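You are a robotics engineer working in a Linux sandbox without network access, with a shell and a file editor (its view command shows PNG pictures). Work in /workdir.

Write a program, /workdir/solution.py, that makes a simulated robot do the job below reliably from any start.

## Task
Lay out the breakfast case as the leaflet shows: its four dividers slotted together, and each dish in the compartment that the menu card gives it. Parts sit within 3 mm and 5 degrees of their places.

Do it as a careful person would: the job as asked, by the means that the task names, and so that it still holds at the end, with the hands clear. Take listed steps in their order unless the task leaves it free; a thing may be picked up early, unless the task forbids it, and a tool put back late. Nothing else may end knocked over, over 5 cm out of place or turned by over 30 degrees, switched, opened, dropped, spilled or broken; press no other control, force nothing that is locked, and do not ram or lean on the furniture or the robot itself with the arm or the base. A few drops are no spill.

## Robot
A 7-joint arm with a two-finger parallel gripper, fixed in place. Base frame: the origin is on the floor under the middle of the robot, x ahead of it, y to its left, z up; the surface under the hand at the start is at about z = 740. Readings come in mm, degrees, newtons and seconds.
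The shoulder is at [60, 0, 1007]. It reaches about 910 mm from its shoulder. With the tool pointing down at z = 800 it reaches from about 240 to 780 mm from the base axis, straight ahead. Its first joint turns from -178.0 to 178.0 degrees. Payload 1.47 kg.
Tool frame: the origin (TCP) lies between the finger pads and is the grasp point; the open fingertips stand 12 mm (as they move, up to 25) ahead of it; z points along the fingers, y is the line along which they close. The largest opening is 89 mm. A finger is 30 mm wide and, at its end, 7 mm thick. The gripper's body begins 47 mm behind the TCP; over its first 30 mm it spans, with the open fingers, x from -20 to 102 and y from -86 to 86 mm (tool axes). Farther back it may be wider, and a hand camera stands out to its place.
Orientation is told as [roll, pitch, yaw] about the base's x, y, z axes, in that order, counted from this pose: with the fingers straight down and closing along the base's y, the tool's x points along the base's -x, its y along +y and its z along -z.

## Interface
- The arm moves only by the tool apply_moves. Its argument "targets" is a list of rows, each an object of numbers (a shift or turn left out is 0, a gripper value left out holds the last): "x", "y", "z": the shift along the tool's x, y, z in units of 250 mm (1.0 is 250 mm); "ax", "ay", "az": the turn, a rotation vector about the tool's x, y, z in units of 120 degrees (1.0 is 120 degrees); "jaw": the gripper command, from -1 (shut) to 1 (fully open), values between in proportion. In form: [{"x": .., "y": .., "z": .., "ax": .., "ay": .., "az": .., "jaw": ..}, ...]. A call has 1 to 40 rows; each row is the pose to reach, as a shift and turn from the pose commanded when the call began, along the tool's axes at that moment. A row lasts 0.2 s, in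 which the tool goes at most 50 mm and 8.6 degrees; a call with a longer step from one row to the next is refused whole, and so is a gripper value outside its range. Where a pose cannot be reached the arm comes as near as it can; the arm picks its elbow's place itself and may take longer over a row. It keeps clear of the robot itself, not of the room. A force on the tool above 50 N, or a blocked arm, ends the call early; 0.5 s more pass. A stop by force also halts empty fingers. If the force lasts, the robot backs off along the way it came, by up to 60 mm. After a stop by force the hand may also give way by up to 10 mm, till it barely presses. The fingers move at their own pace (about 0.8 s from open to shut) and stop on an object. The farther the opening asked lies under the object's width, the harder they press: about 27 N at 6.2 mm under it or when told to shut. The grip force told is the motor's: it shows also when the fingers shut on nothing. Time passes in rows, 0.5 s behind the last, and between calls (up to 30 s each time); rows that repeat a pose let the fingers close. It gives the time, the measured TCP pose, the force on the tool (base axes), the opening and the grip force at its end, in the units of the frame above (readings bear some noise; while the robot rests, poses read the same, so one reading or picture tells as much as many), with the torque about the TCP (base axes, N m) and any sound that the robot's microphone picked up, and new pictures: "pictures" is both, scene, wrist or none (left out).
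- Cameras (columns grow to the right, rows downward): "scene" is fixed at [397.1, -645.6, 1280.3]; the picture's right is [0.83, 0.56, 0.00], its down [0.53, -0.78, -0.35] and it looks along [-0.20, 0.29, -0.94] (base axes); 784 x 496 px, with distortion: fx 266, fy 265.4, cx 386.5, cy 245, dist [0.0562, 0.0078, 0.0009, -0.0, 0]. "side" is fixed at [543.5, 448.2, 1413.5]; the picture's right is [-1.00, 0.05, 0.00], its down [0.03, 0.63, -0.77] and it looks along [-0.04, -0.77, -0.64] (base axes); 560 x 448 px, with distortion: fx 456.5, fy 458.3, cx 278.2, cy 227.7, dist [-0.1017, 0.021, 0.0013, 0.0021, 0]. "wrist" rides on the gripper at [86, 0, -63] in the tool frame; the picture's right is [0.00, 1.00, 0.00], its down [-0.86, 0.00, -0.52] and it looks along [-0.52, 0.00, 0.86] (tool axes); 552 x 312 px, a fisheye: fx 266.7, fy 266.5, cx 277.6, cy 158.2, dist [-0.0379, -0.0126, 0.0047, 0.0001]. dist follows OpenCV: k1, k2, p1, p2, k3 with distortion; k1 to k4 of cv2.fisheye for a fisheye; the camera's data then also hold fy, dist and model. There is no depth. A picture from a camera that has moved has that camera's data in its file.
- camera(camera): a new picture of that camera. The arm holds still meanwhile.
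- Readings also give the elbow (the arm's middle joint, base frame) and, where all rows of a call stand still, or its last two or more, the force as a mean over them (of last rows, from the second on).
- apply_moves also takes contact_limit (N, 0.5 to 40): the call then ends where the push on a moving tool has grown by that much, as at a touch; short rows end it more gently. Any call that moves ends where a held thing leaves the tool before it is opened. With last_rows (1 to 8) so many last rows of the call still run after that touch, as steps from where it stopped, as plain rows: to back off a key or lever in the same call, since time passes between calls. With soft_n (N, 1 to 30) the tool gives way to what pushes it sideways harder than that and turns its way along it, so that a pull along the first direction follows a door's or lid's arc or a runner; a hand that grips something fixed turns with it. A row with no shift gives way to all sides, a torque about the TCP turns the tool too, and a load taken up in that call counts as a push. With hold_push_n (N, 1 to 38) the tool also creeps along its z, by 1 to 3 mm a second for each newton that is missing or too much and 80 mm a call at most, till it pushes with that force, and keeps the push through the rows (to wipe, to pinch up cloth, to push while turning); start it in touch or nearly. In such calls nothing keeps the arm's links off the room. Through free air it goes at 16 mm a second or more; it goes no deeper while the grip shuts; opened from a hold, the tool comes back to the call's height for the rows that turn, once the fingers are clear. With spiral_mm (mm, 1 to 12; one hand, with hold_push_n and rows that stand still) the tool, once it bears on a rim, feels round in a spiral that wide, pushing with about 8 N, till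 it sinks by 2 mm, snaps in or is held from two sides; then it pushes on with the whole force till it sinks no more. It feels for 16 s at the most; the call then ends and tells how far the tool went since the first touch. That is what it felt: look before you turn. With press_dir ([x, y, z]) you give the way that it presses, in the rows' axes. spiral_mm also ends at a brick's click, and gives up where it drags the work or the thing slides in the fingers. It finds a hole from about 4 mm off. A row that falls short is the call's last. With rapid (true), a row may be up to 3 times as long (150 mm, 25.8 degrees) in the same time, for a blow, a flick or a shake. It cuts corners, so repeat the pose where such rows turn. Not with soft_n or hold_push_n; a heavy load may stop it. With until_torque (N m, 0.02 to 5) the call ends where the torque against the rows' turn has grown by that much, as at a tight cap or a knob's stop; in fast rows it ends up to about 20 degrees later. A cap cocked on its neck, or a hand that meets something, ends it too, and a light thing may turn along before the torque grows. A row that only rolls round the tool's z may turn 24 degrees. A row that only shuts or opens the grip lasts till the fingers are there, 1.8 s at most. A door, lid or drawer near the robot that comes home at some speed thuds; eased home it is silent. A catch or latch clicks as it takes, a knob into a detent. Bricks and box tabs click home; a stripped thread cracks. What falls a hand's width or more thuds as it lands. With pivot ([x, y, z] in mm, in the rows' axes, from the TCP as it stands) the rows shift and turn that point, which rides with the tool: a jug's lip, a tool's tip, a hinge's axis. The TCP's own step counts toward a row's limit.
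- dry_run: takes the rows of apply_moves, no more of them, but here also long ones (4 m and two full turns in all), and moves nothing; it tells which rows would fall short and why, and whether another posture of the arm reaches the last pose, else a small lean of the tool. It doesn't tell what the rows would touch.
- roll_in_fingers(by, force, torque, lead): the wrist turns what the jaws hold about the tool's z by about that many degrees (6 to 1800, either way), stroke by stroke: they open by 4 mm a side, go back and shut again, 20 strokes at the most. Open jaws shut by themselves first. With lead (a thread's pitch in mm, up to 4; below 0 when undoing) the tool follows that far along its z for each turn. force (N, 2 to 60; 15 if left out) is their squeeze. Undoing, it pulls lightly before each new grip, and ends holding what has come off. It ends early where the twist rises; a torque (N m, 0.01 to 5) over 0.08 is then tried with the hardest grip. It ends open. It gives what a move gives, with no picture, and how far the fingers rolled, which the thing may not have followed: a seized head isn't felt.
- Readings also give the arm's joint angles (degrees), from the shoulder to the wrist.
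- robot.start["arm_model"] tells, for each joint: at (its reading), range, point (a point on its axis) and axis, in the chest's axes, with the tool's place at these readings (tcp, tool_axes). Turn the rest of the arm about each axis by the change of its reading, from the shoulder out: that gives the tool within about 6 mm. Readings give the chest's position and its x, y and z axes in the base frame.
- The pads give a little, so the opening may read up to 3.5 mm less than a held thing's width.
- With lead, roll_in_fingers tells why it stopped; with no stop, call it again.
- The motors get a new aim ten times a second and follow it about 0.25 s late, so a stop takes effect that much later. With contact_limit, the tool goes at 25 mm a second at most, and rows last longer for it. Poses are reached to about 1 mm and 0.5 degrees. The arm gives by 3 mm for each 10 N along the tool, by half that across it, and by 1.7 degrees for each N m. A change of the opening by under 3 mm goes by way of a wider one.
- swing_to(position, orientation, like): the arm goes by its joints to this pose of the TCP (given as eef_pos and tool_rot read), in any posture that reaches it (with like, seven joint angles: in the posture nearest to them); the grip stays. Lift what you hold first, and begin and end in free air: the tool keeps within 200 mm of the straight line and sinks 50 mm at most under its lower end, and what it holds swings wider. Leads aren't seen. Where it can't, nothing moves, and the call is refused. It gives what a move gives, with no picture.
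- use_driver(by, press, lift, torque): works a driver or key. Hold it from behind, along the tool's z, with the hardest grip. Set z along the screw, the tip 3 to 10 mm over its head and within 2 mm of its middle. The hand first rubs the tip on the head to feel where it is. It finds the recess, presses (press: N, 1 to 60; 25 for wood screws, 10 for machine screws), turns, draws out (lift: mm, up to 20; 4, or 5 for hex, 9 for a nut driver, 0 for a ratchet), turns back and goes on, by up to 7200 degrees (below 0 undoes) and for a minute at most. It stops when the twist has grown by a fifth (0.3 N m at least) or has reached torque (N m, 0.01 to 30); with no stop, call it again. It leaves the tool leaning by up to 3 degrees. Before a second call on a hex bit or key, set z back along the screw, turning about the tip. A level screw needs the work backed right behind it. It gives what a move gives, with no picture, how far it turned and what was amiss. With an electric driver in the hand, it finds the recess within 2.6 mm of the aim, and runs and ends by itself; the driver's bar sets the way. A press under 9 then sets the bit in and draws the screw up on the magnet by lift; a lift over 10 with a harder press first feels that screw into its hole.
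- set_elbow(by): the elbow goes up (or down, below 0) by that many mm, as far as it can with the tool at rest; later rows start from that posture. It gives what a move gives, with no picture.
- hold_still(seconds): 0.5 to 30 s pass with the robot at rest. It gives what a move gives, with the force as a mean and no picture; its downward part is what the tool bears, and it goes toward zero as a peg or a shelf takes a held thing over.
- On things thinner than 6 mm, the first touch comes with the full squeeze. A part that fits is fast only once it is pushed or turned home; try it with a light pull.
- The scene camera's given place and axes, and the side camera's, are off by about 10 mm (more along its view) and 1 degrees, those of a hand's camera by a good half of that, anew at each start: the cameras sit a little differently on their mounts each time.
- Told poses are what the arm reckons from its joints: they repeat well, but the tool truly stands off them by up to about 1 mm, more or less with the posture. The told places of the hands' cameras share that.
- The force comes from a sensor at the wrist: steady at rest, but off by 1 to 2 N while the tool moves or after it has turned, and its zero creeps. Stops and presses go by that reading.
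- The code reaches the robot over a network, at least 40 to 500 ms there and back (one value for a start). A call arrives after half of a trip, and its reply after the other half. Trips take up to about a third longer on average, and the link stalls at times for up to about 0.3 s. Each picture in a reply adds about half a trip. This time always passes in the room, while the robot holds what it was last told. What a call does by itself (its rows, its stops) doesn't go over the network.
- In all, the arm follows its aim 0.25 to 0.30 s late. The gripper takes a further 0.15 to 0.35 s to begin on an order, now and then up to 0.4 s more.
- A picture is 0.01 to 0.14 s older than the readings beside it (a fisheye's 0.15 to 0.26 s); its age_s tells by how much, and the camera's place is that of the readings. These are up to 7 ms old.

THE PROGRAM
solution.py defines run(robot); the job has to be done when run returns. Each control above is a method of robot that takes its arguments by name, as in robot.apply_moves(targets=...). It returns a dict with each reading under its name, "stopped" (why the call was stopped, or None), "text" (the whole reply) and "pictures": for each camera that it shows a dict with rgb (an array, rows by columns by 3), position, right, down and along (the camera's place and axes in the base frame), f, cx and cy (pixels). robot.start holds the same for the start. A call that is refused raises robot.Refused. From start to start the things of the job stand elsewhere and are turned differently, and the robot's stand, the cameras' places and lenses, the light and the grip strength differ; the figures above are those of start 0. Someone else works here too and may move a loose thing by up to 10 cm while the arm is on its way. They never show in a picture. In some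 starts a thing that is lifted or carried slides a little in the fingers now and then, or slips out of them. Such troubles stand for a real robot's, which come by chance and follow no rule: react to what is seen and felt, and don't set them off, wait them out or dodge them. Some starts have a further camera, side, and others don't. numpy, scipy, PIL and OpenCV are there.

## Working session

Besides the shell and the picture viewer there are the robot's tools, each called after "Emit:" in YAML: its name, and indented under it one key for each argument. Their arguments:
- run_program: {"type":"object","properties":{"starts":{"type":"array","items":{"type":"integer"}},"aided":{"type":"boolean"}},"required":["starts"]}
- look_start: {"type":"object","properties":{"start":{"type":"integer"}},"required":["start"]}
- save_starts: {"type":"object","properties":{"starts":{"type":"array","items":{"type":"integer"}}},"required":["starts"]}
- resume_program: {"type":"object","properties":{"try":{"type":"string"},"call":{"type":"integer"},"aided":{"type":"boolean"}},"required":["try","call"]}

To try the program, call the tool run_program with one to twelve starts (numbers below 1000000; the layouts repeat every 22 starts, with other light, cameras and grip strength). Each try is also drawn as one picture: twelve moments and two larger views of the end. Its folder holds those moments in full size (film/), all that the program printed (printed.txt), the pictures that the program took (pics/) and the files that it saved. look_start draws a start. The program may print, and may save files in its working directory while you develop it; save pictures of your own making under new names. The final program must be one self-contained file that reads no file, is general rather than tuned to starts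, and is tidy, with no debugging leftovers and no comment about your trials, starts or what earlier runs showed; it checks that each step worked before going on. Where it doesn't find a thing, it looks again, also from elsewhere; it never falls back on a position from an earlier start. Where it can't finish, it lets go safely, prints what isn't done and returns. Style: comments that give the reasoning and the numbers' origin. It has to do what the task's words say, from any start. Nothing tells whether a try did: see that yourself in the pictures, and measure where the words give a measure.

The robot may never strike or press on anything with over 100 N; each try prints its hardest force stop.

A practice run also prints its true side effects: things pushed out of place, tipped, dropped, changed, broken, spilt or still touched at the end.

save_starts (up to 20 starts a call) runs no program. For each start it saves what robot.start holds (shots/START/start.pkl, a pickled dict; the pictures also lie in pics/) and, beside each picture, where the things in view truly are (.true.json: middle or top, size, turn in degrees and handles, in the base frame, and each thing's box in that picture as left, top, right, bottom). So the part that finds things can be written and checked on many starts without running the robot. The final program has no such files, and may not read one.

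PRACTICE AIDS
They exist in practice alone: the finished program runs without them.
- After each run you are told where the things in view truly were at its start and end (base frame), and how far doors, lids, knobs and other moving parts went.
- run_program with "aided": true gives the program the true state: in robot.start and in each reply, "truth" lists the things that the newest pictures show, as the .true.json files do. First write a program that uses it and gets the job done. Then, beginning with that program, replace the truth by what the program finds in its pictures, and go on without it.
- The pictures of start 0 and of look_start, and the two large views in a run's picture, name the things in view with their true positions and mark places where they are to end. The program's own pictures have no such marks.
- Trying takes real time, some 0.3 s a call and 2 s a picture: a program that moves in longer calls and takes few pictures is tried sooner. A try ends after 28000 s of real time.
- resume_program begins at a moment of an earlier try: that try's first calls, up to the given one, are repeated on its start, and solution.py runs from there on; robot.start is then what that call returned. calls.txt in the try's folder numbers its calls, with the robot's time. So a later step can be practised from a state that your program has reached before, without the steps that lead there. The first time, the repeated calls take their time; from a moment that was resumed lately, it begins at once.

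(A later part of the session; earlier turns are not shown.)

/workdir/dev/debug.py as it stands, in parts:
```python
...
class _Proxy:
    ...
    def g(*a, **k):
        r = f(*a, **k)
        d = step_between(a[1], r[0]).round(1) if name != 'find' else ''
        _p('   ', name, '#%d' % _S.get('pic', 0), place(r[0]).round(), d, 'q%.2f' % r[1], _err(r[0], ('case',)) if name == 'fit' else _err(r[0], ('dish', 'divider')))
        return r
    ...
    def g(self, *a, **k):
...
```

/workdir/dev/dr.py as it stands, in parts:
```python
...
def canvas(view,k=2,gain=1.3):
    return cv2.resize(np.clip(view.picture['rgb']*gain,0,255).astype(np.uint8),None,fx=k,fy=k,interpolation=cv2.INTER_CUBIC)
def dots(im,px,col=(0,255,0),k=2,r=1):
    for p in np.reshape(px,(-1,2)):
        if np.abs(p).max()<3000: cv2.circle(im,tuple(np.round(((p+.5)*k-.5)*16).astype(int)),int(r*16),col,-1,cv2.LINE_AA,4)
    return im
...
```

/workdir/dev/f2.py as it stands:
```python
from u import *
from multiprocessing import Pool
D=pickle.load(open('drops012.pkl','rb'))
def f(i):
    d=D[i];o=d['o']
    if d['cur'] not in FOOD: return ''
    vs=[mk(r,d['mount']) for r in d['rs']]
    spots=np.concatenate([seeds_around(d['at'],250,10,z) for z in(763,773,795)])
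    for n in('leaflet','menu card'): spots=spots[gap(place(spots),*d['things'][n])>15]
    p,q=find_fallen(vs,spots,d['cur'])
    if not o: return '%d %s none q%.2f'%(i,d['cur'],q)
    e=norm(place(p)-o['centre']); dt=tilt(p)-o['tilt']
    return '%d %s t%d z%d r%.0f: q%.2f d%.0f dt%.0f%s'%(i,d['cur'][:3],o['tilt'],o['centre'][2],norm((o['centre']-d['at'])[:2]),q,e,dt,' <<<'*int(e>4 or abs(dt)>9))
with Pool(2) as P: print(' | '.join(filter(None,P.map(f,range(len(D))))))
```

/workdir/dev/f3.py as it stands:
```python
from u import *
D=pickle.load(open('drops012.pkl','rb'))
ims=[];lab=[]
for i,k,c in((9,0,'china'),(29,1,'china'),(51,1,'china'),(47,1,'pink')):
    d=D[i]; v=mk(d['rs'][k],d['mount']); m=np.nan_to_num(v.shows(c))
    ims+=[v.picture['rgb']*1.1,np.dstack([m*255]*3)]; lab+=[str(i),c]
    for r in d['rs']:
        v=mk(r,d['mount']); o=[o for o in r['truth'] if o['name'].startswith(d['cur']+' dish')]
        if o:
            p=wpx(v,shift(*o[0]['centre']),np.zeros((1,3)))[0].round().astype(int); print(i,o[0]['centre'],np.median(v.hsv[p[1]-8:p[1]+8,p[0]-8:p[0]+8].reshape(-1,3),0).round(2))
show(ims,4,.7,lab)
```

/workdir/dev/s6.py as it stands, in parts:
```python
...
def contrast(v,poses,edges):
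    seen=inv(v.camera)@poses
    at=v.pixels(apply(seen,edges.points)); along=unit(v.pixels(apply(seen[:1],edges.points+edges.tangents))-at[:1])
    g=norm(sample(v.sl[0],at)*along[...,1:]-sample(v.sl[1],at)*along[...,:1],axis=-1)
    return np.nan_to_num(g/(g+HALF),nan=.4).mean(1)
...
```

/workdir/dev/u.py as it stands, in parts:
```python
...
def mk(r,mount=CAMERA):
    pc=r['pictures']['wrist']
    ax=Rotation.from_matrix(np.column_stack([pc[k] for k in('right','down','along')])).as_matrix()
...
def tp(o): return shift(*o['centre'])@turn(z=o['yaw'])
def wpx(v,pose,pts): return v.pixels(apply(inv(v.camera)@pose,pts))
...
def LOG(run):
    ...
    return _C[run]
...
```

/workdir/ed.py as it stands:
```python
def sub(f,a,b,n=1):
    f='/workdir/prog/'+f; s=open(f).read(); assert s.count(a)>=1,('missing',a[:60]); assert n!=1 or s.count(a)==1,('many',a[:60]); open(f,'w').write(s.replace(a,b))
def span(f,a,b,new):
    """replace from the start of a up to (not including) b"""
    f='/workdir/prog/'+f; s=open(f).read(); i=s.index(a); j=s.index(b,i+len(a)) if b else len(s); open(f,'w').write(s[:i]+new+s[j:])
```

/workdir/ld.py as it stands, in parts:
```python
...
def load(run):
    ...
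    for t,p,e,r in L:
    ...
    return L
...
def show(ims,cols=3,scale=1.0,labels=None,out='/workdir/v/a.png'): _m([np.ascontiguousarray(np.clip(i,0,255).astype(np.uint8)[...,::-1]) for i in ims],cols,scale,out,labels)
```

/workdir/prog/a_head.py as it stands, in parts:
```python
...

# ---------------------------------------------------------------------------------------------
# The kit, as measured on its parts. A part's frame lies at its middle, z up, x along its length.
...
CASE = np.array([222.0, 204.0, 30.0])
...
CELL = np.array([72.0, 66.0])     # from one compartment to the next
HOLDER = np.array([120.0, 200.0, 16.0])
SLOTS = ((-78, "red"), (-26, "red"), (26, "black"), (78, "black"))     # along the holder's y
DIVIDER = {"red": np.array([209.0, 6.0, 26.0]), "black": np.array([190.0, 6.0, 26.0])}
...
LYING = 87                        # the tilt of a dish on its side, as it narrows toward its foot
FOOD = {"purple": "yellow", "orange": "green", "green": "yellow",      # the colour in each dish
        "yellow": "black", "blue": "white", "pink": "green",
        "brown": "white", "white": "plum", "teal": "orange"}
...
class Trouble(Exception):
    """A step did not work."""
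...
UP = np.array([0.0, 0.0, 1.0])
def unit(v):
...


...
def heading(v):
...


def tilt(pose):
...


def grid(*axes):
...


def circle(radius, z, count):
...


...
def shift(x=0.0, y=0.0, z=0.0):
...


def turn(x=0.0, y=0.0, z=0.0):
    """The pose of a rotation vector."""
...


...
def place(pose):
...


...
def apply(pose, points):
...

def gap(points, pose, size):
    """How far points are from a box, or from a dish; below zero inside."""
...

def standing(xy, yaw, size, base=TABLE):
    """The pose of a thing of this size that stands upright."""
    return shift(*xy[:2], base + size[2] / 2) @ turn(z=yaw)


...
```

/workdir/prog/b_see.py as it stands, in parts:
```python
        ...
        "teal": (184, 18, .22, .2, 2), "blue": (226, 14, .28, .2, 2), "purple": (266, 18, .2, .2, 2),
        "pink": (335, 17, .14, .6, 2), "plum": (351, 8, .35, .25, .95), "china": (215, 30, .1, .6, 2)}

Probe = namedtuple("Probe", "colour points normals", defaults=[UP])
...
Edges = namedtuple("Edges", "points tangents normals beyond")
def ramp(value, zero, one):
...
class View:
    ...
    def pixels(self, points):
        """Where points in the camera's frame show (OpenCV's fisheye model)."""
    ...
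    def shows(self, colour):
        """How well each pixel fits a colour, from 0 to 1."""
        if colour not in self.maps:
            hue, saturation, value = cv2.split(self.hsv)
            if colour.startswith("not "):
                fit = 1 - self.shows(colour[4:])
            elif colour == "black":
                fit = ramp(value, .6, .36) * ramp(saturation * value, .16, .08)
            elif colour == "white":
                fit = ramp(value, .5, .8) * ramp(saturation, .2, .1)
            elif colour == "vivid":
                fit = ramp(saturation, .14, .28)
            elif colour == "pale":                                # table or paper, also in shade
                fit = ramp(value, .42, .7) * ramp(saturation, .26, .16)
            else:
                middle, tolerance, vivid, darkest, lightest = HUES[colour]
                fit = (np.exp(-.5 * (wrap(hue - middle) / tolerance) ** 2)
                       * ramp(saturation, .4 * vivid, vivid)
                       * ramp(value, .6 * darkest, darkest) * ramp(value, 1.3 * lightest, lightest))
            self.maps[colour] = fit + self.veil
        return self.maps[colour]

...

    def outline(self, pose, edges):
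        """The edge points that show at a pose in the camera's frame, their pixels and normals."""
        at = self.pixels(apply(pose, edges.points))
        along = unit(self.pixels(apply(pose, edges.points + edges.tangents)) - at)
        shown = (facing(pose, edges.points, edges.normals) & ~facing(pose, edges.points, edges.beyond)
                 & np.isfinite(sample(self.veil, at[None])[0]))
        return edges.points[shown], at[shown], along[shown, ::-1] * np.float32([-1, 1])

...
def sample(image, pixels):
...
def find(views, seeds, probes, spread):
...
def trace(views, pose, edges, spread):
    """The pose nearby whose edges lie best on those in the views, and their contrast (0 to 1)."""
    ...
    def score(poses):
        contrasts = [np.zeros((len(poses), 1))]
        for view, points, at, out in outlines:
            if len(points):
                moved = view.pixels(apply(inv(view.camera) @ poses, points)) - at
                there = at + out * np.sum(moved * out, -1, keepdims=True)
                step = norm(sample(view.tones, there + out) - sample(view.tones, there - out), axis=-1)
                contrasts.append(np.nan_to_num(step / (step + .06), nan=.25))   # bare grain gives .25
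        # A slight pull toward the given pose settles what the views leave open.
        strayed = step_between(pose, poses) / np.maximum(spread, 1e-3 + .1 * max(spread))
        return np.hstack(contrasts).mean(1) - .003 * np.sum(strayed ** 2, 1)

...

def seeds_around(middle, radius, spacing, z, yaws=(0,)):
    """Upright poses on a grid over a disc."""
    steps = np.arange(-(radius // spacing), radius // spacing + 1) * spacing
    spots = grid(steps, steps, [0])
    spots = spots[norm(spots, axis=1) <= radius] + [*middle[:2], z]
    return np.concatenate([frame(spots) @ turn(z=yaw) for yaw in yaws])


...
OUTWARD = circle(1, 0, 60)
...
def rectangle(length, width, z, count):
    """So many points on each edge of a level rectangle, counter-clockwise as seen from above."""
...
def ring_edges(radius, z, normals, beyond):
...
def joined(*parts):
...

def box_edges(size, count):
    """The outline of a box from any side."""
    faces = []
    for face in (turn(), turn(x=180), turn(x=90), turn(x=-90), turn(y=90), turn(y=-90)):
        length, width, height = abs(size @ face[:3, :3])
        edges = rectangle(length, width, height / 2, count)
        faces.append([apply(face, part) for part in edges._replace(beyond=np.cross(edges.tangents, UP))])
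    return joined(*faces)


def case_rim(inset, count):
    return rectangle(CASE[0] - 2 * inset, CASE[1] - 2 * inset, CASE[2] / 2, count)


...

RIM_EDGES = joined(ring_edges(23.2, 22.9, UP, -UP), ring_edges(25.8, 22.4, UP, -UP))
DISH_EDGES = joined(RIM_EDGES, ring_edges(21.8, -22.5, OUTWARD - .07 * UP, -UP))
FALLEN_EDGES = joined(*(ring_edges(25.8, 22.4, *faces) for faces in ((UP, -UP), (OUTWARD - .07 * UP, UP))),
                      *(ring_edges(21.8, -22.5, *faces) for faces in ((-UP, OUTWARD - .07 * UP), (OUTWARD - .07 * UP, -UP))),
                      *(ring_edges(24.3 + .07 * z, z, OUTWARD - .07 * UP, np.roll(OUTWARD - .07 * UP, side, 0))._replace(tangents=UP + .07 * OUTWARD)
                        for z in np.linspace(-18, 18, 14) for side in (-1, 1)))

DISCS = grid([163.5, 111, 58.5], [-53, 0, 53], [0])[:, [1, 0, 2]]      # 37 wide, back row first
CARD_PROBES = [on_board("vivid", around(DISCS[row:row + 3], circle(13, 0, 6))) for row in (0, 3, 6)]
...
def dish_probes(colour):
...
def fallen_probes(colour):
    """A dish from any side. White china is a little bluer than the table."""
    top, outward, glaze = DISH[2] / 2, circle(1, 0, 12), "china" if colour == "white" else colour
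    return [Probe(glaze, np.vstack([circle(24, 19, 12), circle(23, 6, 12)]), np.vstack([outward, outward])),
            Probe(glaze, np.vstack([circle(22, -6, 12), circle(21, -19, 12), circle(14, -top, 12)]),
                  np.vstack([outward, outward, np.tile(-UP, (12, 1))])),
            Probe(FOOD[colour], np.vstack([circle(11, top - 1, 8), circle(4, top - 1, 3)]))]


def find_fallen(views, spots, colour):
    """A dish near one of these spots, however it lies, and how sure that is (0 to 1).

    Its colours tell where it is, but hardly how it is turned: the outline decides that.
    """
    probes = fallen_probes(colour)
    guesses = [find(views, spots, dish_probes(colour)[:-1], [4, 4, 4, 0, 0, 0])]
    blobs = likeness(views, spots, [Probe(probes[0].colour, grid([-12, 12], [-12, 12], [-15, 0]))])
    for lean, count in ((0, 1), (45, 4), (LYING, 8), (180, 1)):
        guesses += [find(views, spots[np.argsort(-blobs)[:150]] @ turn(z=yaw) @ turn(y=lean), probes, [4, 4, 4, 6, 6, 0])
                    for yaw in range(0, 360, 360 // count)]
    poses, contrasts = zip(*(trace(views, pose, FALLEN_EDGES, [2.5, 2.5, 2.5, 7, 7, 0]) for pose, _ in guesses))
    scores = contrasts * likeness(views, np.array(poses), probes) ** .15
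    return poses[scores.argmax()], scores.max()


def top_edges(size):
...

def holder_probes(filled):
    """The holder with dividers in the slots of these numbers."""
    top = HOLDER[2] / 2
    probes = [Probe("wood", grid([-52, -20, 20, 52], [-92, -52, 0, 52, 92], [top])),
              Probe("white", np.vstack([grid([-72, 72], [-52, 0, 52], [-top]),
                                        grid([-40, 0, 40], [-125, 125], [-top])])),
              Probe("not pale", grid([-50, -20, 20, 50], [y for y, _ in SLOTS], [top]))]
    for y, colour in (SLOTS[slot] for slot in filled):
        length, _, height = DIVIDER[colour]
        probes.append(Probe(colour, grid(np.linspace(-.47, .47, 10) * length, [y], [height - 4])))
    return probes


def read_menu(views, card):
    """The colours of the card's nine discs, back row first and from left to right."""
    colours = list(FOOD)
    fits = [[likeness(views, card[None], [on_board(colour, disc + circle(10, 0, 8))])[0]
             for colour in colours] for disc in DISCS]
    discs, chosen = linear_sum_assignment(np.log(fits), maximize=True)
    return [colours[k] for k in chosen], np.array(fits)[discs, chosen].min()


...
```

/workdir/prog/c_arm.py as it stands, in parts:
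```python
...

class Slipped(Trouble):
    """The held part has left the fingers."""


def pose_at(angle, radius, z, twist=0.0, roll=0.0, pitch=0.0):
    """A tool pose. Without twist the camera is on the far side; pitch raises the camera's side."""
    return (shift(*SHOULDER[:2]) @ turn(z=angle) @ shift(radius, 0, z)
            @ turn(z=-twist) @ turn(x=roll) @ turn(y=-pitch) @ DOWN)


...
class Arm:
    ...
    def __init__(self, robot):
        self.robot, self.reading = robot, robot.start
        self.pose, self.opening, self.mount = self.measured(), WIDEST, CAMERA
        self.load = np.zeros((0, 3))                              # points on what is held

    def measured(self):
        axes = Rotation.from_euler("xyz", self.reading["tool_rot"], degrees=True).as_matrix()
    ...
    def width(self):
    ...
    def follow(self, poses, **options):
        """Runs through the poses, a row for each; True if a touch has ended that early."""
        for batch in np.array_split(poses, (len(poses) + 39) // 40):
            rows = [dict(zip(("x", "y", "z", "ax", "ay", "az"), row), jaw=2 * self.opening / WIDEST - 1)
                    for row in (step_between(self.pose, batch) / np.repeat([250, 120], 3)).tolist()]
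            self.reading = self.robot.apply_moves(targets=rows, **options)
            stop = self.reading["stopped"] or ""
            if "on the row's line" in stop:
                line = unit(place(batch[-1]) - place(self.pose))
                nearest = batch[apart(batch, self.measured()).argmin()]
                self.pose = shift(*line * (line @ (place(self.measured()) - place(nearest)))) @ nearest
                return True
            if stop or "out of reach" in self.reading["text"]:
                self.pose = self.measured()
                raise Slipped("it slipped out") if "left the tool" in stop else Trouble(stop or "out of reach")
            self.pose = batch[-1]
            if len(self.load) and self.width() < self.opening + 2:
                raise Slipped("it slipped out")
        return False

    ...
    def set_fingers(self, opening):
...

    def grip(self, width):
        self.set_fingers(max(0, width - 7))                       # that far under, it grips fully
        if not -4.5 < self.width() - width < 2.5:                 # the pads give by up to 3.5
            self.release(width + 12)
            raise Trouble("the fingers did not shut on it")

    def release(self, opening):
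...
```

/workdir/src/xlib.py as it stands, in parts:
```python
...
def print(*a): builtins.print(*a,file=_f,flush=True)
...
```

View /workdir/v/a.png

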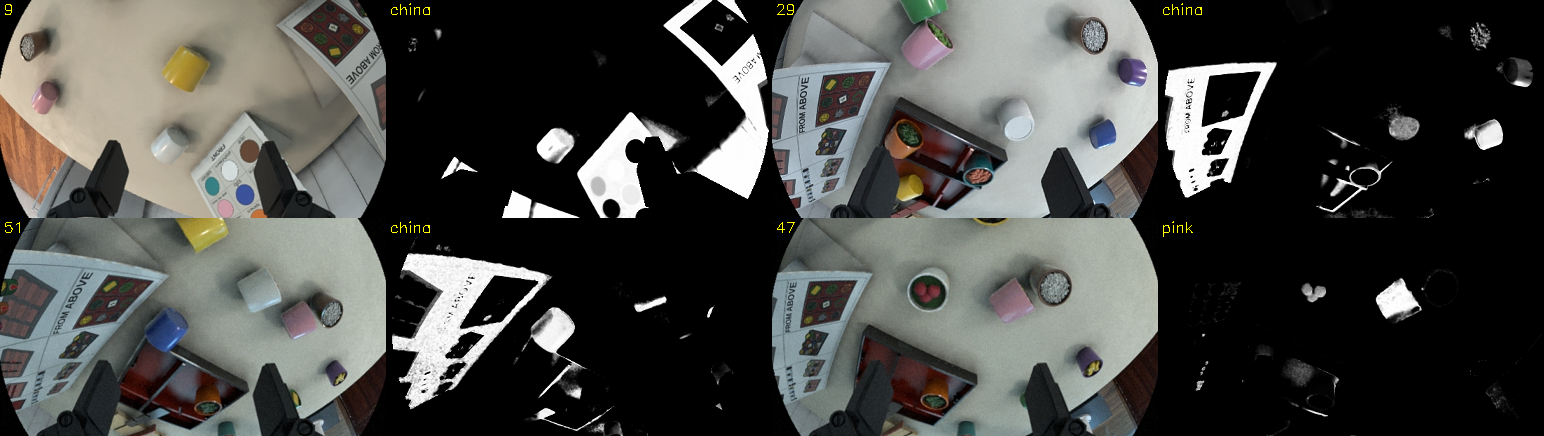

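```bash
cd /workdir; cat > /tmp/e.py <<'E'
from ed import *
sub('b_see.py',''', "china": (215, 30, .1, .6, 2)}''','}')
sub('b_see.py','''            else:
                middle, tolerance''','''            elif colour == "china":                               # as pale, but within an outline
                slopes = np.gradient(cv2.GaussianBlur(value, (0, 0), 1.2))
                outlines = ramp(np.hypot(*slopes), .012, .03)
                fit = self.shows("pale") * cv2.morphologyEx(outlines, cv2.MORPH_CLOSE, np.ones((41, 41)))
            else:
                middle, tolerance''')
sub('b_see.py','''"""A dish from any side. White china is a little bluer than the table."""''','''"""A dish from any side."""''')
E
python3 /tmp/e.py; cd dev
sed -i "s/    for n in('leaflet','menu card'): .*/    sight=[place(spots)+s*(place(v.camera)-place(spots)) for v in vs for s in np.linspace(0,.9,10)]; hid=np.min([gap(np.array(sight),*d['things'][n]) for n in('leaflet','menu card')],0).reshape(len(vs),10,-1).min(1)<15; spots=spots[hid.sum(0)<2]\n    for x in d['rs'][-1]['truth']+d['rs'][1]['truth']:\n        if x['name'].endswith('dish') and not x['name'].startswith(d['cur']): spots=spots[norm(place(spots)-x['centre'],axis=1)>40]/" f2.py
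sed -i "s/range(len(D))/map(int,sys.argv[1:]) if sys.argv[1:] else range(len(D))/" f2.py
OMP_NUM_THREADS=1 python3 f2.py 9 29 51 47 19 40 61 30 48 17; python3 f3.py >/dev/null
```

```text
9 whi t87 z765 r66: q0.60 d1 dt2 | 29 whi t180 z762 r70: q0.44 d299 dt-101 <<< | 51 whi t87 z765 r117: q0.47 d1 dt-0 | 47 pin t87 z765 r86: q0.52 d1 dt-0 | 19 whi t0 z770 r2: q0.70 d2 dt3 | 40 whi t0 z770 r6: q0.71 d1 dt1 | 61 whi t0 z770 r5: q0.70 d2 dt2 | 30 bro t87 z773 r41: q0.53 d8 dt77 <<< | 48 blu t87 z765 r76: q0.49 d14 dt83 <<< | 17 blu t87 z765 r221: q0.60 d5 dt75 <<<
```

View /workdir/v/a.png

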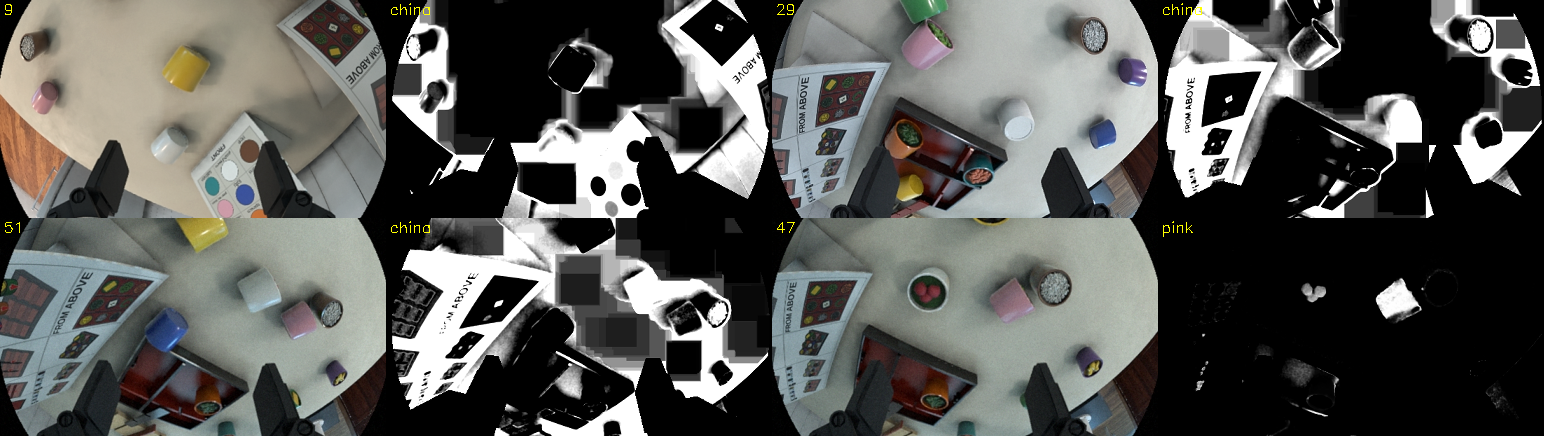

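```bash
cd /workdir; cat > /tmp/e.py <<'E'
from ed import *
span('b_see.py','''            elif colour == "china":''','''            else:
                middle''','''            elif colour == "china":                               # lighter or bluer than the table
                bluish = ramp(abs(hue - 215), 50, 25) * ramp(saturation, .02, .06)
                fit = self.shows("pale") * (ramp(value, 1.04, 1.16) + bluish) / 2
''')
span('b_see.py','    for lean, count in ((0, 1), (45, 4)','    scores = contrasts','''    for lean, count in ((0, 1), (45, 4), (LYING, 8), (180, 1)):
        spread = np.array([3, 3, 3, 7, 7, 0] if count > 1 else [3, 3, 3, 0, 0, 0])
        for yaw in range(0, 360, 360 // count):
            pose, _ = (find(views, likeliest @ turn(z=yaw) @ turn(y=lean), probes, spread) if lean
                       else find(views, spots, dish_probes(colour)[:-1], spread))
            guesses.append(trace(views, pose, FALLEN_EDGES, spread))
    poses, contrasts = zip(*guesses)
''')
sub('b_see.py','''    guesses = [find(views, spots, dish_probes(colour)[:-1], [4, 4, 4, 0, 0, 0])]
''','')
sub('b_see.py','''[-15, 0]))])
''','''[-15, 0]))])
    likeliest, guesses = spots[np.argsort(-blobs)[:150]], []
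''')
sub('b_see.py','''            Probe(FOOD[colour], np.vstack([circle(11, top - 1, 8), circle(4, top - 1, 3)]))]''','''            Probe("not " + glaze, np.vstack([circle(17, top, 8), circle(7, top, 4)]))]''')
E
python3 /tmp/e.py; cd dev
sed -i "s/^with Pool.*/with Pool(2) as P: R=list(filter(None,P.map(f,list(map(int,sys.argv[1:])) or range(len(D))))); print(len(R),' | '.join(r for r in R if '<' in r or 'whi' in r or 'q0.4' in r or 'q0.3' in r))/" f2.py
OMP_NUM_THREADS=1 python3 f2.py
```

```text
52 9 whi t87 z765 r66: q0.59 d1 dt2 | 19 whi t0 z770 r2: q0.65 d2 dt0 | 29 whi t180 z762 r70: q0.46 d233 dt-180 <<< | 40 whi t0 z770 r6: q0.61 d1 dt0 | 51 whi t87 z765 r117: q0.56 d1 dt0 | 61 whi t0 z770 r5: q0.63 d2 dt0
```

```bash
cd /workdir/dev; cat > f4.py <<'E'
from u import *
D=pickle.load(open('drops012.pkl','rb'))
ims=[];lab=[]
for i,d in enumerate(D):
    o=d['o']
    if d['cur'] in DIVIDER and o:
        print(i,d['run'],d['cur'],o['centre'],d['at'],o['yaw'],o['tilt'],o['foot_top_z'])
        for r in d['rs'][:4:2]:
            v=mk(r,d['mount']); c=wpx(v,shift(*o['centre']),np.zeros((1,3)))[0]
            ims.append(cv2.resize(cv2.getRectSubPix(r['pictures']['wrist']['rgb'],(300,260),tuple(map(float,c))),None,fx=1.2,fy=1.2)*1.3); lab.append(f"{i} {o['tilt']}")
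show(ims,4,1,lab)
E
python3 f4.py
```

```text
1 012_start17 black [562.0, 554.0, 761.0] [561.6 556.8 864.9] -62.0 19 [748.0, 774.0]
12 012_start70 black [690.0, 428.0, 759.0] [672.6 425.6 864.7] -74.0 90 [756.0, 762.0]
21 012_start76 red [578.0, 268.0, 767.0] [597.6 237.6 864.6] -89.0 90 [756.0, 778.0]
31 012_start77 red [604.0, 87.0, 774.0] [620.9  87.6 839.8] 179.0 7 [748.0, 800.0]
32 012_start77 black [602.0, 54.0, 778.0] [741.9 271.3 864.7] -87.0 20 [754.0, 801.0]
43 012_start78 black [607.0, 262.0, 771.0] [599.7 214.8 864.7] -86.0 91 [756.0, 785.0]
```

View /workdir/v/a.png

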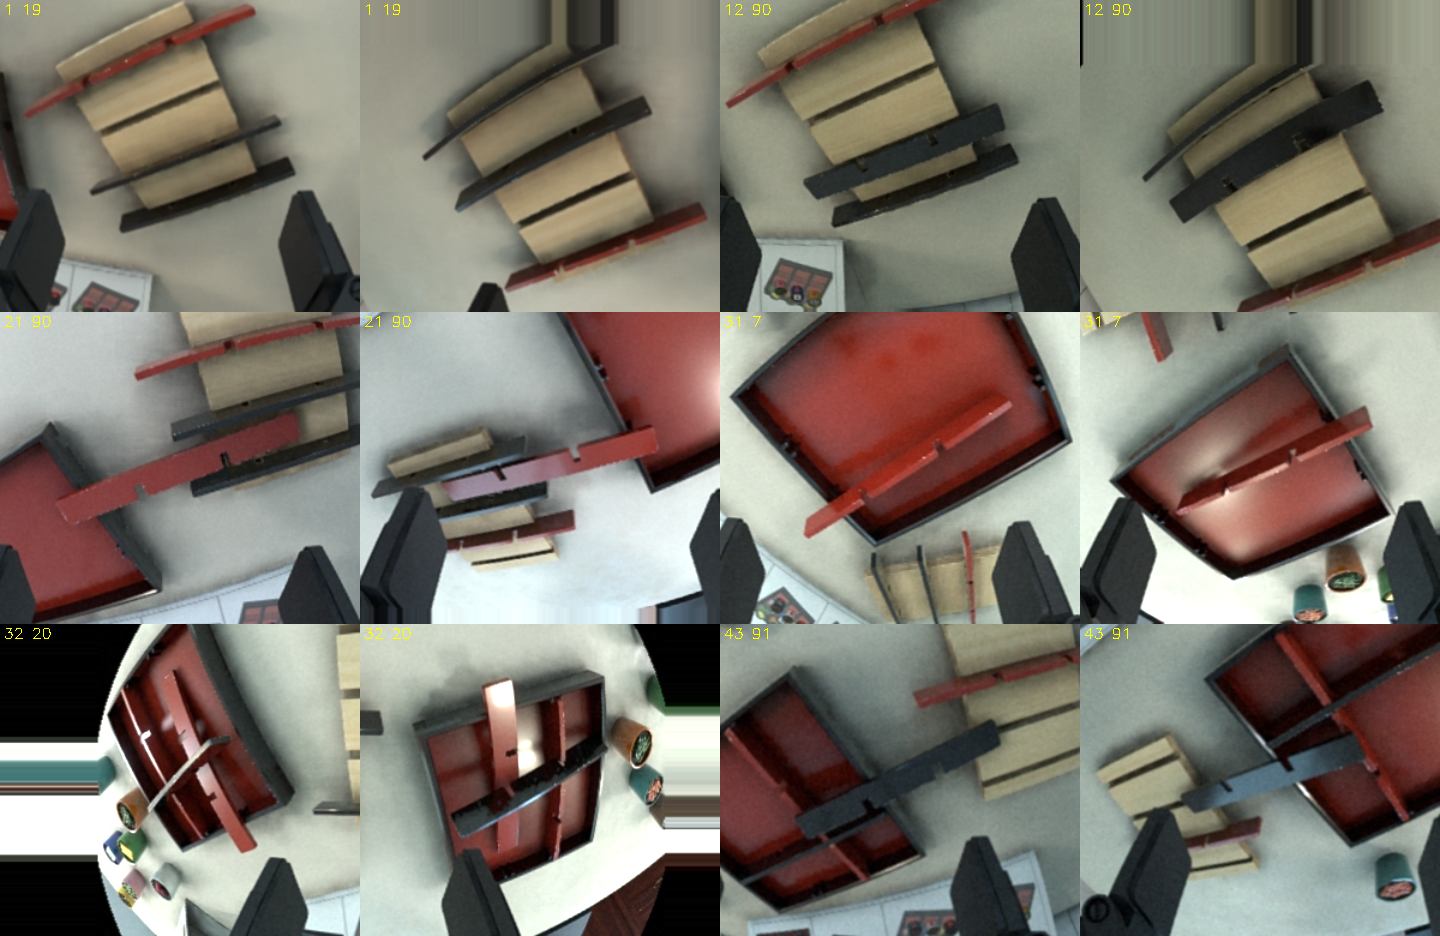

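```bash
cd /workdir; cat > /tmp/e.py <<'E'
from ed import *
span('b_see.py','def box_edges(size, count):','def case_rim','''def silhouette(*parts):
    """These edges wherever just one of the two faces that meet there shows."""
    edges = joined(*parts)
    return joined(edges, edges._replace(normals=edges.beyond, beyond=edges.normals))


''')
span('b_see.py','RIM_EDGES = ','DISCS = grid','''FLANK = OUTWARD - .07 * UP                                             # the normals of a dish's wall
RIM_EDGES = joined(ring_edges(23.2, 22.9, UP, -UP), ring_edges(25.8, 22.4, UP, -UP))
FOOT_EDGES = ring_edges(21.8, -22.5, FLANK, -UP)
DISH_EDGES = joined(RIM_EDGES, FOOT_EDGES)
FALLEN_EDGES = silhouette(ring_edges(25.8, 22.4, FLANK, UP), FOOT_EDGES, *(
    ring_edges(24.3 + .07 * z, z, FLANK, np.roll(FLANK, 1, 0))._replace(tangents=UP + .07 * OUTWARD)
    for z in np.linspace(-18, 18, 14)))

''')
sub('b_see.py','''                step = norm(sample(view.tones, there + out) - sample(view.tones, there - out), axis=-1)
                contrasts.append(np.nan_to_num(step / (step + .06), nan=.25))   # bare grain gives .25
''','''                contrasts.append(view.contrast(there - out, there + out))
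''')
sub('b_see.py','''    def outline(self, pose, edges):''','''    def contrast(self, these, those):
        """How much pairs of pixels differ, from 0 to 1; if unseen, as much as bare grain does."""
        step = norm(sample(self.tones, these) - sample(self.tones, those), axis=-1)
        return np.nan_to_num(step / (step + .06), nan=.25)

    def outline(self, pose, edges):''')
sub('b_see.py','''def holder_probes(filled):''','''def divider_edges(colour):
    """A divider's outline from any side. Its notches, 7 wide, open upward in a red one."""
    half, thick, top = DIVIDER[colour] / 2 * [1, 1, 1 if colour == "red" else -1]
    near, far = CELL[0 if colour == "red" else 1] / 2 + np.array([-3.5, 3.5])
    corners = np.array([[near, 0, top], [near, 0, 0], [far, 0, 0], [far, 0, top], [half, 0, top], [half, 0, -top]])
    corners = np.vstack([corners, corners[::-1] * [-1, 1, 1]])
    parts = []
    for start, end in zip(corners, np.roll(corners, -1, 0)):
        points = np.linspace(start, end, int(norm(end - start) ** .5) + 2)[1:-1]
        along = unit(end - start)
        parts += [Edges(*np.broadcast_arrays(points + thick * face, along, face, np.cross(along, [0, top, 0])))
                  for face in grid([0], [-1, 1], [0])]
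    return silhouette(*parts)


def find_fallen_divider(views, seeds, colour, bars):
    """A divider, however it lies, that is none of the known bars, and how sure that is (0 to 1).

    It is first sought as a line of its colour that differs from what lies on both sides of it.
    """
    line = grid(np.linspace(-.46, .46, 10) * DIVIDER[colour][0], [0], [0])

    def score(poses):
        fits = []
        for view in views:
            left, middle, right = (view.pixels(apply(inv(view.camera) @ poses, line + [0, aside, 0]))
                                   for aside in (-18, 0, 18))
            fits.append((.3 + .7 * np.nan_to_num(sample(view.shows(colour), middle), nan=1))
                        * np.sqrt(view.contrast(middle, left) * view.contrast(middle, right)))
        free = np.all([gap(apply(poses, line), *bar) > 4 for bar in bars], 0)
        return np.sqrt(np.where(free, np.mean(fits, 0), .1)).mean(1)

    bar, _ = search(score, seeds, [6, 3, 5, 0, 4, 2])
    guesses = []
    for roll in range(0, 360, 45):
        pose, _ = trace(views, bar @ turn(x=roll), divider_edges(colour), [6, 2.5, 4, 15, 2.5, 1.5])
        guesses.append(trace(views, pose, divider_edges(colour), [6, 1, 1, 7, .7, .7]))
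    return max(guesses, key=lambda guess: guess[1])


def holder_probes(filled):''')
sub('b_see.py','def find_fallen(views','def find_fallen_dish(views')
E
python3 /tmp/e.py; cd dev; sed -i 's/find_fallen(/find_fallen_dish(/' f2.py
cat > f5.py <<'E'
from u import *
from multiprocessing import Pool
D=sum((pickle.load(open(f,'rb')) for f in sorted(glob.glob('drops0*.pkl'))),[])
_s=search; got=[]
def search(*a):
    r=_s(*a); got.append(r); return r
def f(i):
    d=D[i];o=d['o']; got.clear()
    vs=[mk(r,d['mount']) for r in d['rs']]; case=d['case']
    seeds=np.concatenate([seeds_around(d['at'] if norm(d['at'][:2]-o['centre'][:2])<100 else o['centre'],120,9,z,range(0,180,5)) for z in(746,760,774)])
    bars=[(case@turn(z=y)@shift(CASE[y//90%2]/2-3),np.array([6,CASE[1-y//90%2],30])) for y in range(0,360,90)]
    T={tuple(x['centre']):x for r in d['rs'] for x in r['truth'] if 'divider' in x['name'] and norm(np.array(x['centre'])-o['centre'])>3}
    bars+=[(tp(x),DIVIDER[x['name'].split()[1]]) for x in T.values()]
    t=time.time(); p,q=find_fallen_divider(vs,seeds,d['cur'],bars); t=time.time()-t
    s='%d %s t%d: bar q%.2f d%.0f | q%.2f d%s dt%.0f dy%.0f %.0fs '%(i,d['cur'],o['tilt'],got[0][1],norm(place(got[0][0])-o['centre']),q,(p[:3,:3].T@(place(p)-o['centre'])).round(),tilt(p)-o['tilt'],(heading(p[:3,0])-o['yaw']+90)%180-90,t)+str([round(float(g[1]),2) for g in got[2::2]])
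    v=vs[0]; im=canvas(v,1); dots(im,v.outline(inv(v.camera)@p,divider_edges(d['cur']))[1],k=1); c=wpx(v,shift(*o['centre']),np.zeros((1,3)))[0]
    return s,cv2.getRectSubPix(im,(300,260),tuple(map(float,c)))
I=list(map(int,sys.argv[1:])) or [i for i,d in enumerate(D) if d['cur'] in DIVIDER and d['o']]
with Pool(2) as P: R=P.map(f,I)
print('\n'.join(r[0] for r in R)); show([r[1] for r in R],6,1,list(map(str,I)))
E
OMP_NUM_THREADS=1 python3 f5.py
```

```text
multiprocessing.pool.RemoteTraceback: 
"""
Traceback (most recent call last):
  File "/workdir/dev/f5.py", line 13, in f
    bars+=[(tp(x),DIVIDER[x['name'].split()[1]]) for x in T.values()]
                  ~~~~~~~^^^^^^^^^^^^^^^^^^^^^^
KeyError: 'holder'
"""

The above exception was the direct cause of the following exception:

Traceback (most recent call last):
  File "/workdir/dev/f5.py", line 19, in <module>
    with Pool(2) as P: R=P.map(f,I)
                         ~~~~~^^^^^
KeyError: 'holder'
```

```bash
cd /workdir/dev; sed -i "s/if 'divider' in x\['name'\]/if x['name'].endswith('divider')/" f5.py; OMP_NUM_THREADS=1 python3 f5.py 2>&1 | tail -8
```

```text
    with Pool(2) as P: R=P.map(f,I)
                         ~~~~~^^^^^
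    return self._map_async(func, iterable, mapstar, chunksize).get()
           ~~~~~~~~~~~~~~~~~~~~~~~~~~~~~~~~~~~~~~~~~~~~~~~~~~~~~~~^^
    raise self._value
IndexError: list index out of range
```

View /workdir/v/a.png

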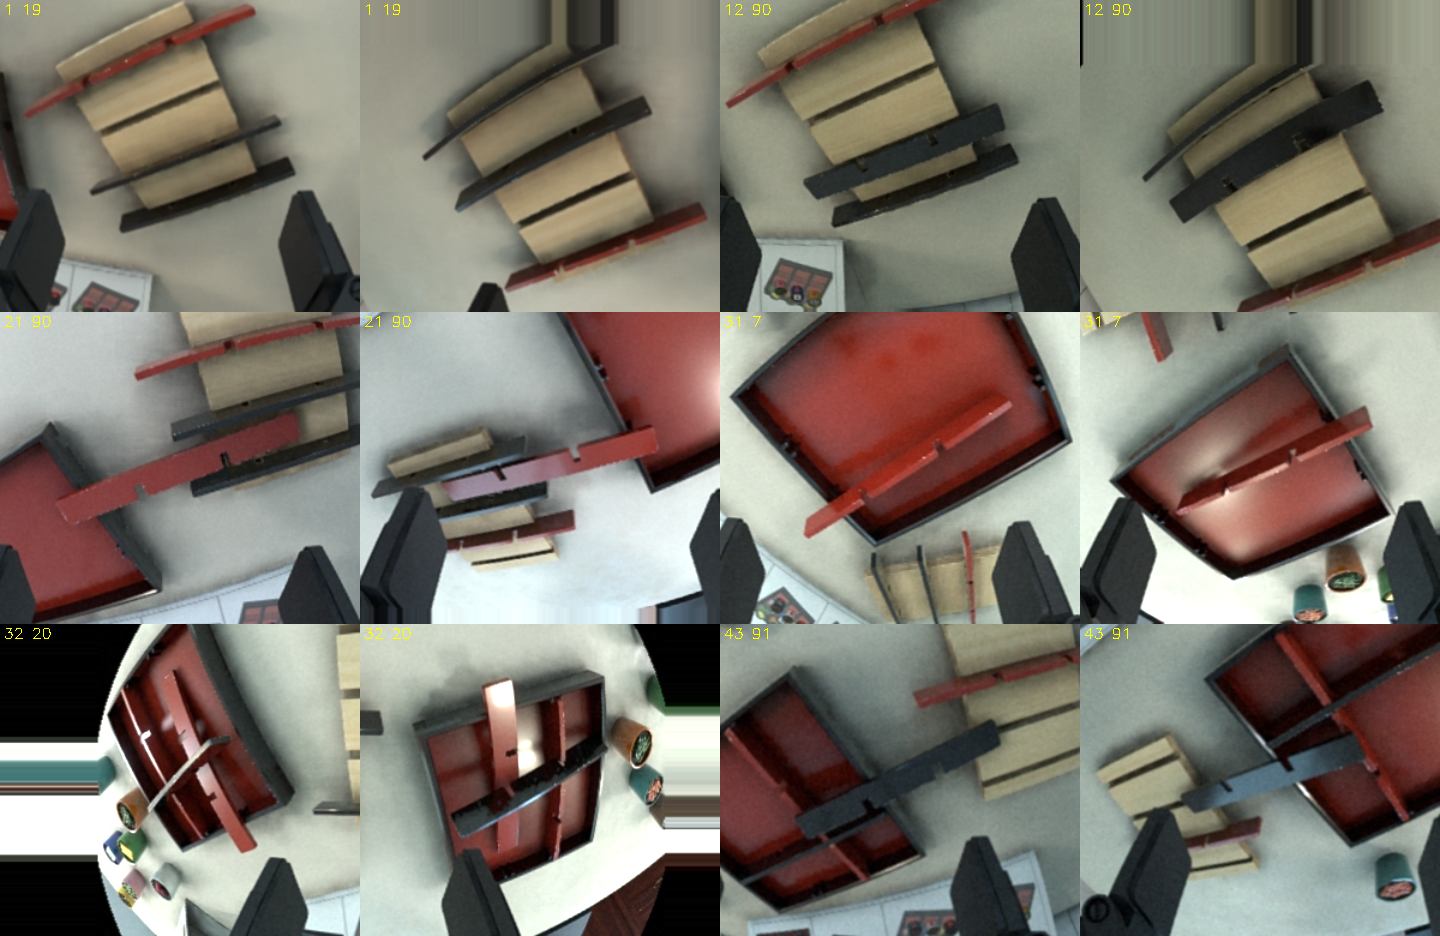

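```bash
cd /workdir/dev; sed -i "s/^def f(i):/import u; u.search=search\ndef f(i):/" f5.py; OMP_NUM_THREADS=1 python3 f5.py 2>&1 | tail -8
```

```text
1 black t19: bar q0.90 d9 | q0.71 d[-0.  2. -2.] dt142 dy-0 3s [0.68, 0.53, 0.5, 0.71, 0.7, 0.58, 0.62, 0.68]
12 black t90: bar q0.94 d7 | q0.74 d[-0.  1. -1.] dt2 dy-0 3s [0.64, 0.71, 0.74, 0.72, 0.53, 0.64, 0.67, 0.67]
21 red t90: bar q0.86 d8 | q0.70 d[ 0.  1. -0.] dt-2 dy-0 4s [0.45, 0.68, 0.7, 0.68, 0.46, 0.57, 0.57, 0.56]
31 red t7: bar q0.89 d7 | q0.69 d[1. 0. 1.] dt-0 dy-0 3s [0.69, 0.59, 0.53, 0.57, 0.61, 0.51, 0.52, 0.63]
32 black t20: bar q0.81 d81 | q0.78 d[-30. -30. -71.] dt48 dy89 3s [0.68, 0.68, 0.73, 0.74, 0.69, 0.7, 0.78, 0.77]
43 black t91: bar q0.89 d29 | q0.63 d[-28.  22.   2.] dt60 dy-83 3s [0.59, 0.57, 0.54, 0.49, 0.63, 0.59, 0.6, 0.47]
```

```bash
cd /workdir; cp -r prog prog_bak1; cat > /tmp/e.py <<'E'
from ed import *
span('b_see.py','    bar, _ = search(score, seeds, [6, 3, 5, 0, 4, 2])','def holder_probes','''    guesses = []
    for _ in range(3):
        bar, likelihood = search(score, seeds, [6, 3, 5, 0, 4, 2])
        bars = bars + [(bar, DIVIDER[colour])]
        for roll in (-120, -85, -45, 0, 45, 85, 120):
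            pose, _ = trace(views, bar @ turn(x=roll), edges, [6, 2.5, 4, 15, 2.5, 1.5])
            pose, contrast = trace(views, pose, edges, [6, 1, 1, 7, .7, .7])
            guesses.append((pose, contrast * likelihood))
    return max(guesses, key=lambda guess: guess[1])


''')
sub('b_see.py','''    line = grid(np.linspace(-.46, .46, 10) * DIVIDER[colour][0], [0], [0])
''','''    line, edges = grid(np.linspace(-.46, .46, 10) * DIVIDER[colour][0], [0], [0]), divider_edges(colour)
''')
sub('b_see.py','''def read_menu(''','''def slot_edges(slot):
    """The edges of the holder's top and of one empty slot in it."""
    groove = rectangle(HOLDER[0], 9, HOLDER[2] / 2, 20)
    return joined(rectangle(*HOLDER[:2], HOLDER[2] / 2, 10), groove._replace(points=groove.points + [0, SLOTS[slot][0], 0]))


def read_menu(''')
sub('b_see.py','''def seeds_around(middle, radius, spacing, z, yaws=(0,)):
    """Upright poses on a grid over a disc."""
    steps = np.arange(-(radius // spacing), radius // spacing + 1) * spacing
    spots = grid(steps, steps, [0])
    spots = spots[norm(spots, axis=1) <= radius] + [*middle[:2], z]
''','''def seeds_around(middle, radius, spacing, heights, yaws=(0,)):
    """Upright poses on a grid over a disc."""
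    steps = np.arange(-(radius // spacing), radius // spacing + 1) * spacing
    spots = grid(steps, steps, np.atleast_1d(heights))
    spots = spots[norm(spots[:, :2], axis=1) <= radius] + [*middle[:2], 0]
''')
span('a_head.py','def standing(','# ------','')
sub('c_arm.py','''    def grip(self, width):
        self.set_fingers(max(0, width - 7))                       # that far under, it grips fully
        if not -4.5 < self.width() - width < 2.5:                 # the pads give by up to 3.5
            self.release(width + 12)
            raise Trouble("the fingers did not shut on it")
''','''    def grip(self, width, load):
        self.origin = self.pose, self.opening
        self.set_fingers(max(0, width - 7))                       # that far under, it grips fully
        if not -4.5 < self.width() - width < 2.5:                 # the pads give by up to 3.5
            self.release(self.origin[1])
            raise Trouble("the fingers did not shut on it")
        self.load = load
''')
sub('c_arm.py','''# points on what is held
''','''# points on what is held
        self.origin = None                                        # the pose and opening it was taken with
''')
sub('c_arm.py','''                self.pose = self.measured()
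                raise Slipped("it slipped out") if "left the tool" in stop else Trouble(stop or "out of reach")
            self.pose = batch[-1]
            if len(self.load) and self.width() < self.opening + 2:
                raise Slipped("it slipped out")
''','''                self.pose = self.measured()
                raise Trouble(stop or "it is out of reach")
            self.pose = batch[-1]
''')
sub('c_arm.py','''            if "on the row's line" in stop:''','''            if "left the tool" in stop or len(self.load) and self.width() < self.opening + 2:
                self.pose = self.measured()
                self.release(self.origin[1])
                raise Trouble("it slipped out of the fingers")
            if "on the row's line" in stop:''')
span('c_arm.py','class Slipped','def pose_at','')
E
python3 /tmp/e.py; grep -h -B1 -A3 "held thing" runs/009*/out.txt runs/010*/out.txt | cut -c1-170 | grep -v TROUBLE | head -30; cd dev; python3 - <<'E'
from u import *
for R in sorted(glob.glob('/workdir/runs/009*')+glob.glob('/workdir/runs/010*')):
    R=R.split('/')[-1]
    for n,name,kw,r in LOG(R)['log']:
        if 'left the tool' in (r['stopped'] or ''): print(R,n,r['gripper_width'],r['finger_force'],r['stopped'])
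E
```

```text
   REL over long red divider [15.6 10.8 76.2] [546.0, 108.0, 774.0] -87.0 8 [748.0, 801.0] 0.0 15.5 []
over t 56.6 cmd [536.7  91.7 815. ] err [-0.8  0.3 35.1] [ 0.   0.1 -0.1] F [0.0, -0.1, -0.2] M [0.01, -0.01, 0.0] w 0.0 15.6 q [13, 12, -3, 123, 1, 45, -83] stopped in r
   REL over long red divider [15.3 10.9 76.1] [546.0, 108.0, 774.0] -87.0 8 [748.0, 801.0] 0.0 15.6 ['stopped in row 1: the held thing left the tool; the commanded pose i
 t 58.9 cmd [535.9  92.  850.1] err [0.2 0.  0.1] [0. 0. 0.] F [0.0, 0.0, -0.1] M [0.0, 0.0, 0.0] w 24.0 0.0 q [13, 12, -3, 123, 1, 45, -83] 
after t 60.0 cmd [536.7  91.7 860. ] err [0.3 0.  0.7] [0.1 0.  0. ] F [0.2, -0.1, -0.4] M [0.01, 0.02, 0.0] w 24.0 0.0 q [13, 11, -3, 122, 1, 47, -83] 
   REL after long red divider [15.7  9.7 86.7] [546.0, 108.0, 774.0] -87.0 8 [748.0, 801.0] 24.0 0.0 []
--
   REL grip teal [ 0.1  0.2 30.6] [388.0, -40.0, 762.0] 28.0 0 [740.0, 785.0] 51.4 28.3 []
lift t 265.6 cmd [388. -40. 860.] err [ 0.6 -0.3  0.6] [-0.1  0.  -0. ] F [0.3, 0.3, -0.1] M [-0.04, 0.04, 0.0] w 0.0 21.6 q [-48, -23, 42, 153, 21, 46, 74] stopped in ro
   REL lift teal [-0.3 25.  98.6] [364.0, -37.0, 762.0] 27.0 0 [740.0, 785.0] 0.0 21.6 ['stopped in row 5: the held thing left the tool; the commanded pose is now the mea
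dover t 268.0 cmd [570.7   2.5 860. ] err [0.4 0.3 0. ] [ 0.3 -0.3 -0.1] F [0.2, 0.3, 0.3] M [-0.05, 0.03, 0.01] w 0.0 21.4 q [-44, 22, 48, 115, -21, 52, 97] 
   REL over teal [ 11.5 210.1  99. ] [364.0, -37.0, 762.0] 27.0 0 [740.0, 785.0] 0.0 21.4 []
dover t 269.2 cmd [570.7   2.5 830. ] err [-0.4 -0.2 -0.5] [ 0.3 -0.3 -0.1] F [0.3, 0.4, -0.1] M [-0.04, 0.03, 0.0] w 0.0 21.1 q [-42, 25, 45, 117, -24, 48, 99] 
--
   REL lift yellow [10.2 82.5 90.4] [215.0, -73.0, 770.0] -44.0 94 [742.0, 798.0] 40.0 0.0 []
dover t 238.5 cmd [556.  120.3 860. ] err [-259.1 -213.2    0.3] [  0.    0.2 -20.9] F [-0.1, -0.1, -0.1] M [0.01, -0.02, 0.0] w 0.0 16.9 q [-63, -48, 46, 165, 38, 59, 61
   REL over yellow [11.6 85.6 95.3] [213.0, -72.0, 765.0] -164.0 87 [736.0, 793.0] 0.0 16.9 ['stopped in row 2: the held thing left the tool; the commanded pose is now th
dover t 242.1 cmd [556.  120.3 830. ] err [-0.2 -0.2 -0.2] [-0.2  0.   0. ] F [0.3, -0.3, -0.3] M [0.03, 0.04, 0.0] w 0.0 16.2 q [-109, -36, 116, 116, 41, 54, 77] 
   REL over yellow [198.1 339.6  63.6] [213.0, -72.0, 765.0] -164.0 87 [736.0, 793.0] 0.0 16.2 []
 t 244.2 cmd [556.  120.3 830. ] err [-0.2 -0.4 -0.4] [-0.2  0.   0. ] F [0.1, 0.0, -0.2] M [-0.01, 0.0, 0.0] w 59.9 0.0 q [-109, -36, 116, 116, 41, 54, 77] 
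--
   REL grip purple [ -1.9 -17.   47.7] [607.0, -364.0, 762.0] -106.0 0 [740.0, 785.0] 0.0 22.2 []
lift t 201.2 cmd [ 591. -354.  860.] err [ -1.7   2.6 -46.5] [0.5 0.2 0. ] F [-0.4, -0.2, -0.7] M [0.05, -0.02, -0.03] w 0.0 22.6 q [-32, 42, -2, 82, 1, 56, 93] stopped i
   REL lift purple [ -0.3 -21.4  51.3] [606.0, -364.0, 762.0] -106.0 0 [740.0, 785.0] 0.0 22.6 ['stopped in row 3: the held thing left the tool; the commanded pose is now
dover t 206.6 cmd [614.2 179.7 860. ] err [ 0.9 -0.5  3.1] [-0.2 -0.2  0.1] F [-0.5, 0.1, 0.2] M [0.0, -0.05, -0.07] w 0.0 22.3 q [7, 28, 13, 98, -7, 55, 118] 
   REL over purple [541.6 -46.4  99.4] [606.0, -364.0, 762.0] -106.0 0 [740.0, 785.0] 0.0 22.3 []
dover t 208.0 cmd [614.2 179.7 830. ] err [ 0.8 -0.7  2.7] [-0.2 -0.2  0. ] F [-0.6, 0.1, -0.1] M [0.0, -0.07, -0.07] w 0.0 22.4 q [6, 31, 14, 99, -9, 51, 120] 
--
   REL grip white [-3.1 -7.  47.6] [669.0, -369.0, 762.0] -118.0 0 [740.0, 785.0] 0.0 21.7 []
lift t 316.5 cmd [ 660. -368.  860.] err [ -0.5   2.2 -44.2] [ 0.1 -0.1  0. ] F [-1.2, 0.1, 0.2] M [0.01, -0.15, 0.01] w 0.0 21.1 q [-30, 59, -2, 51, 2, 70, 89] stopped iTraceback (most recent call last):
  File "<stdin>", line 4, in <module>
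TypeError: list indices must be integers or slices, not str
```

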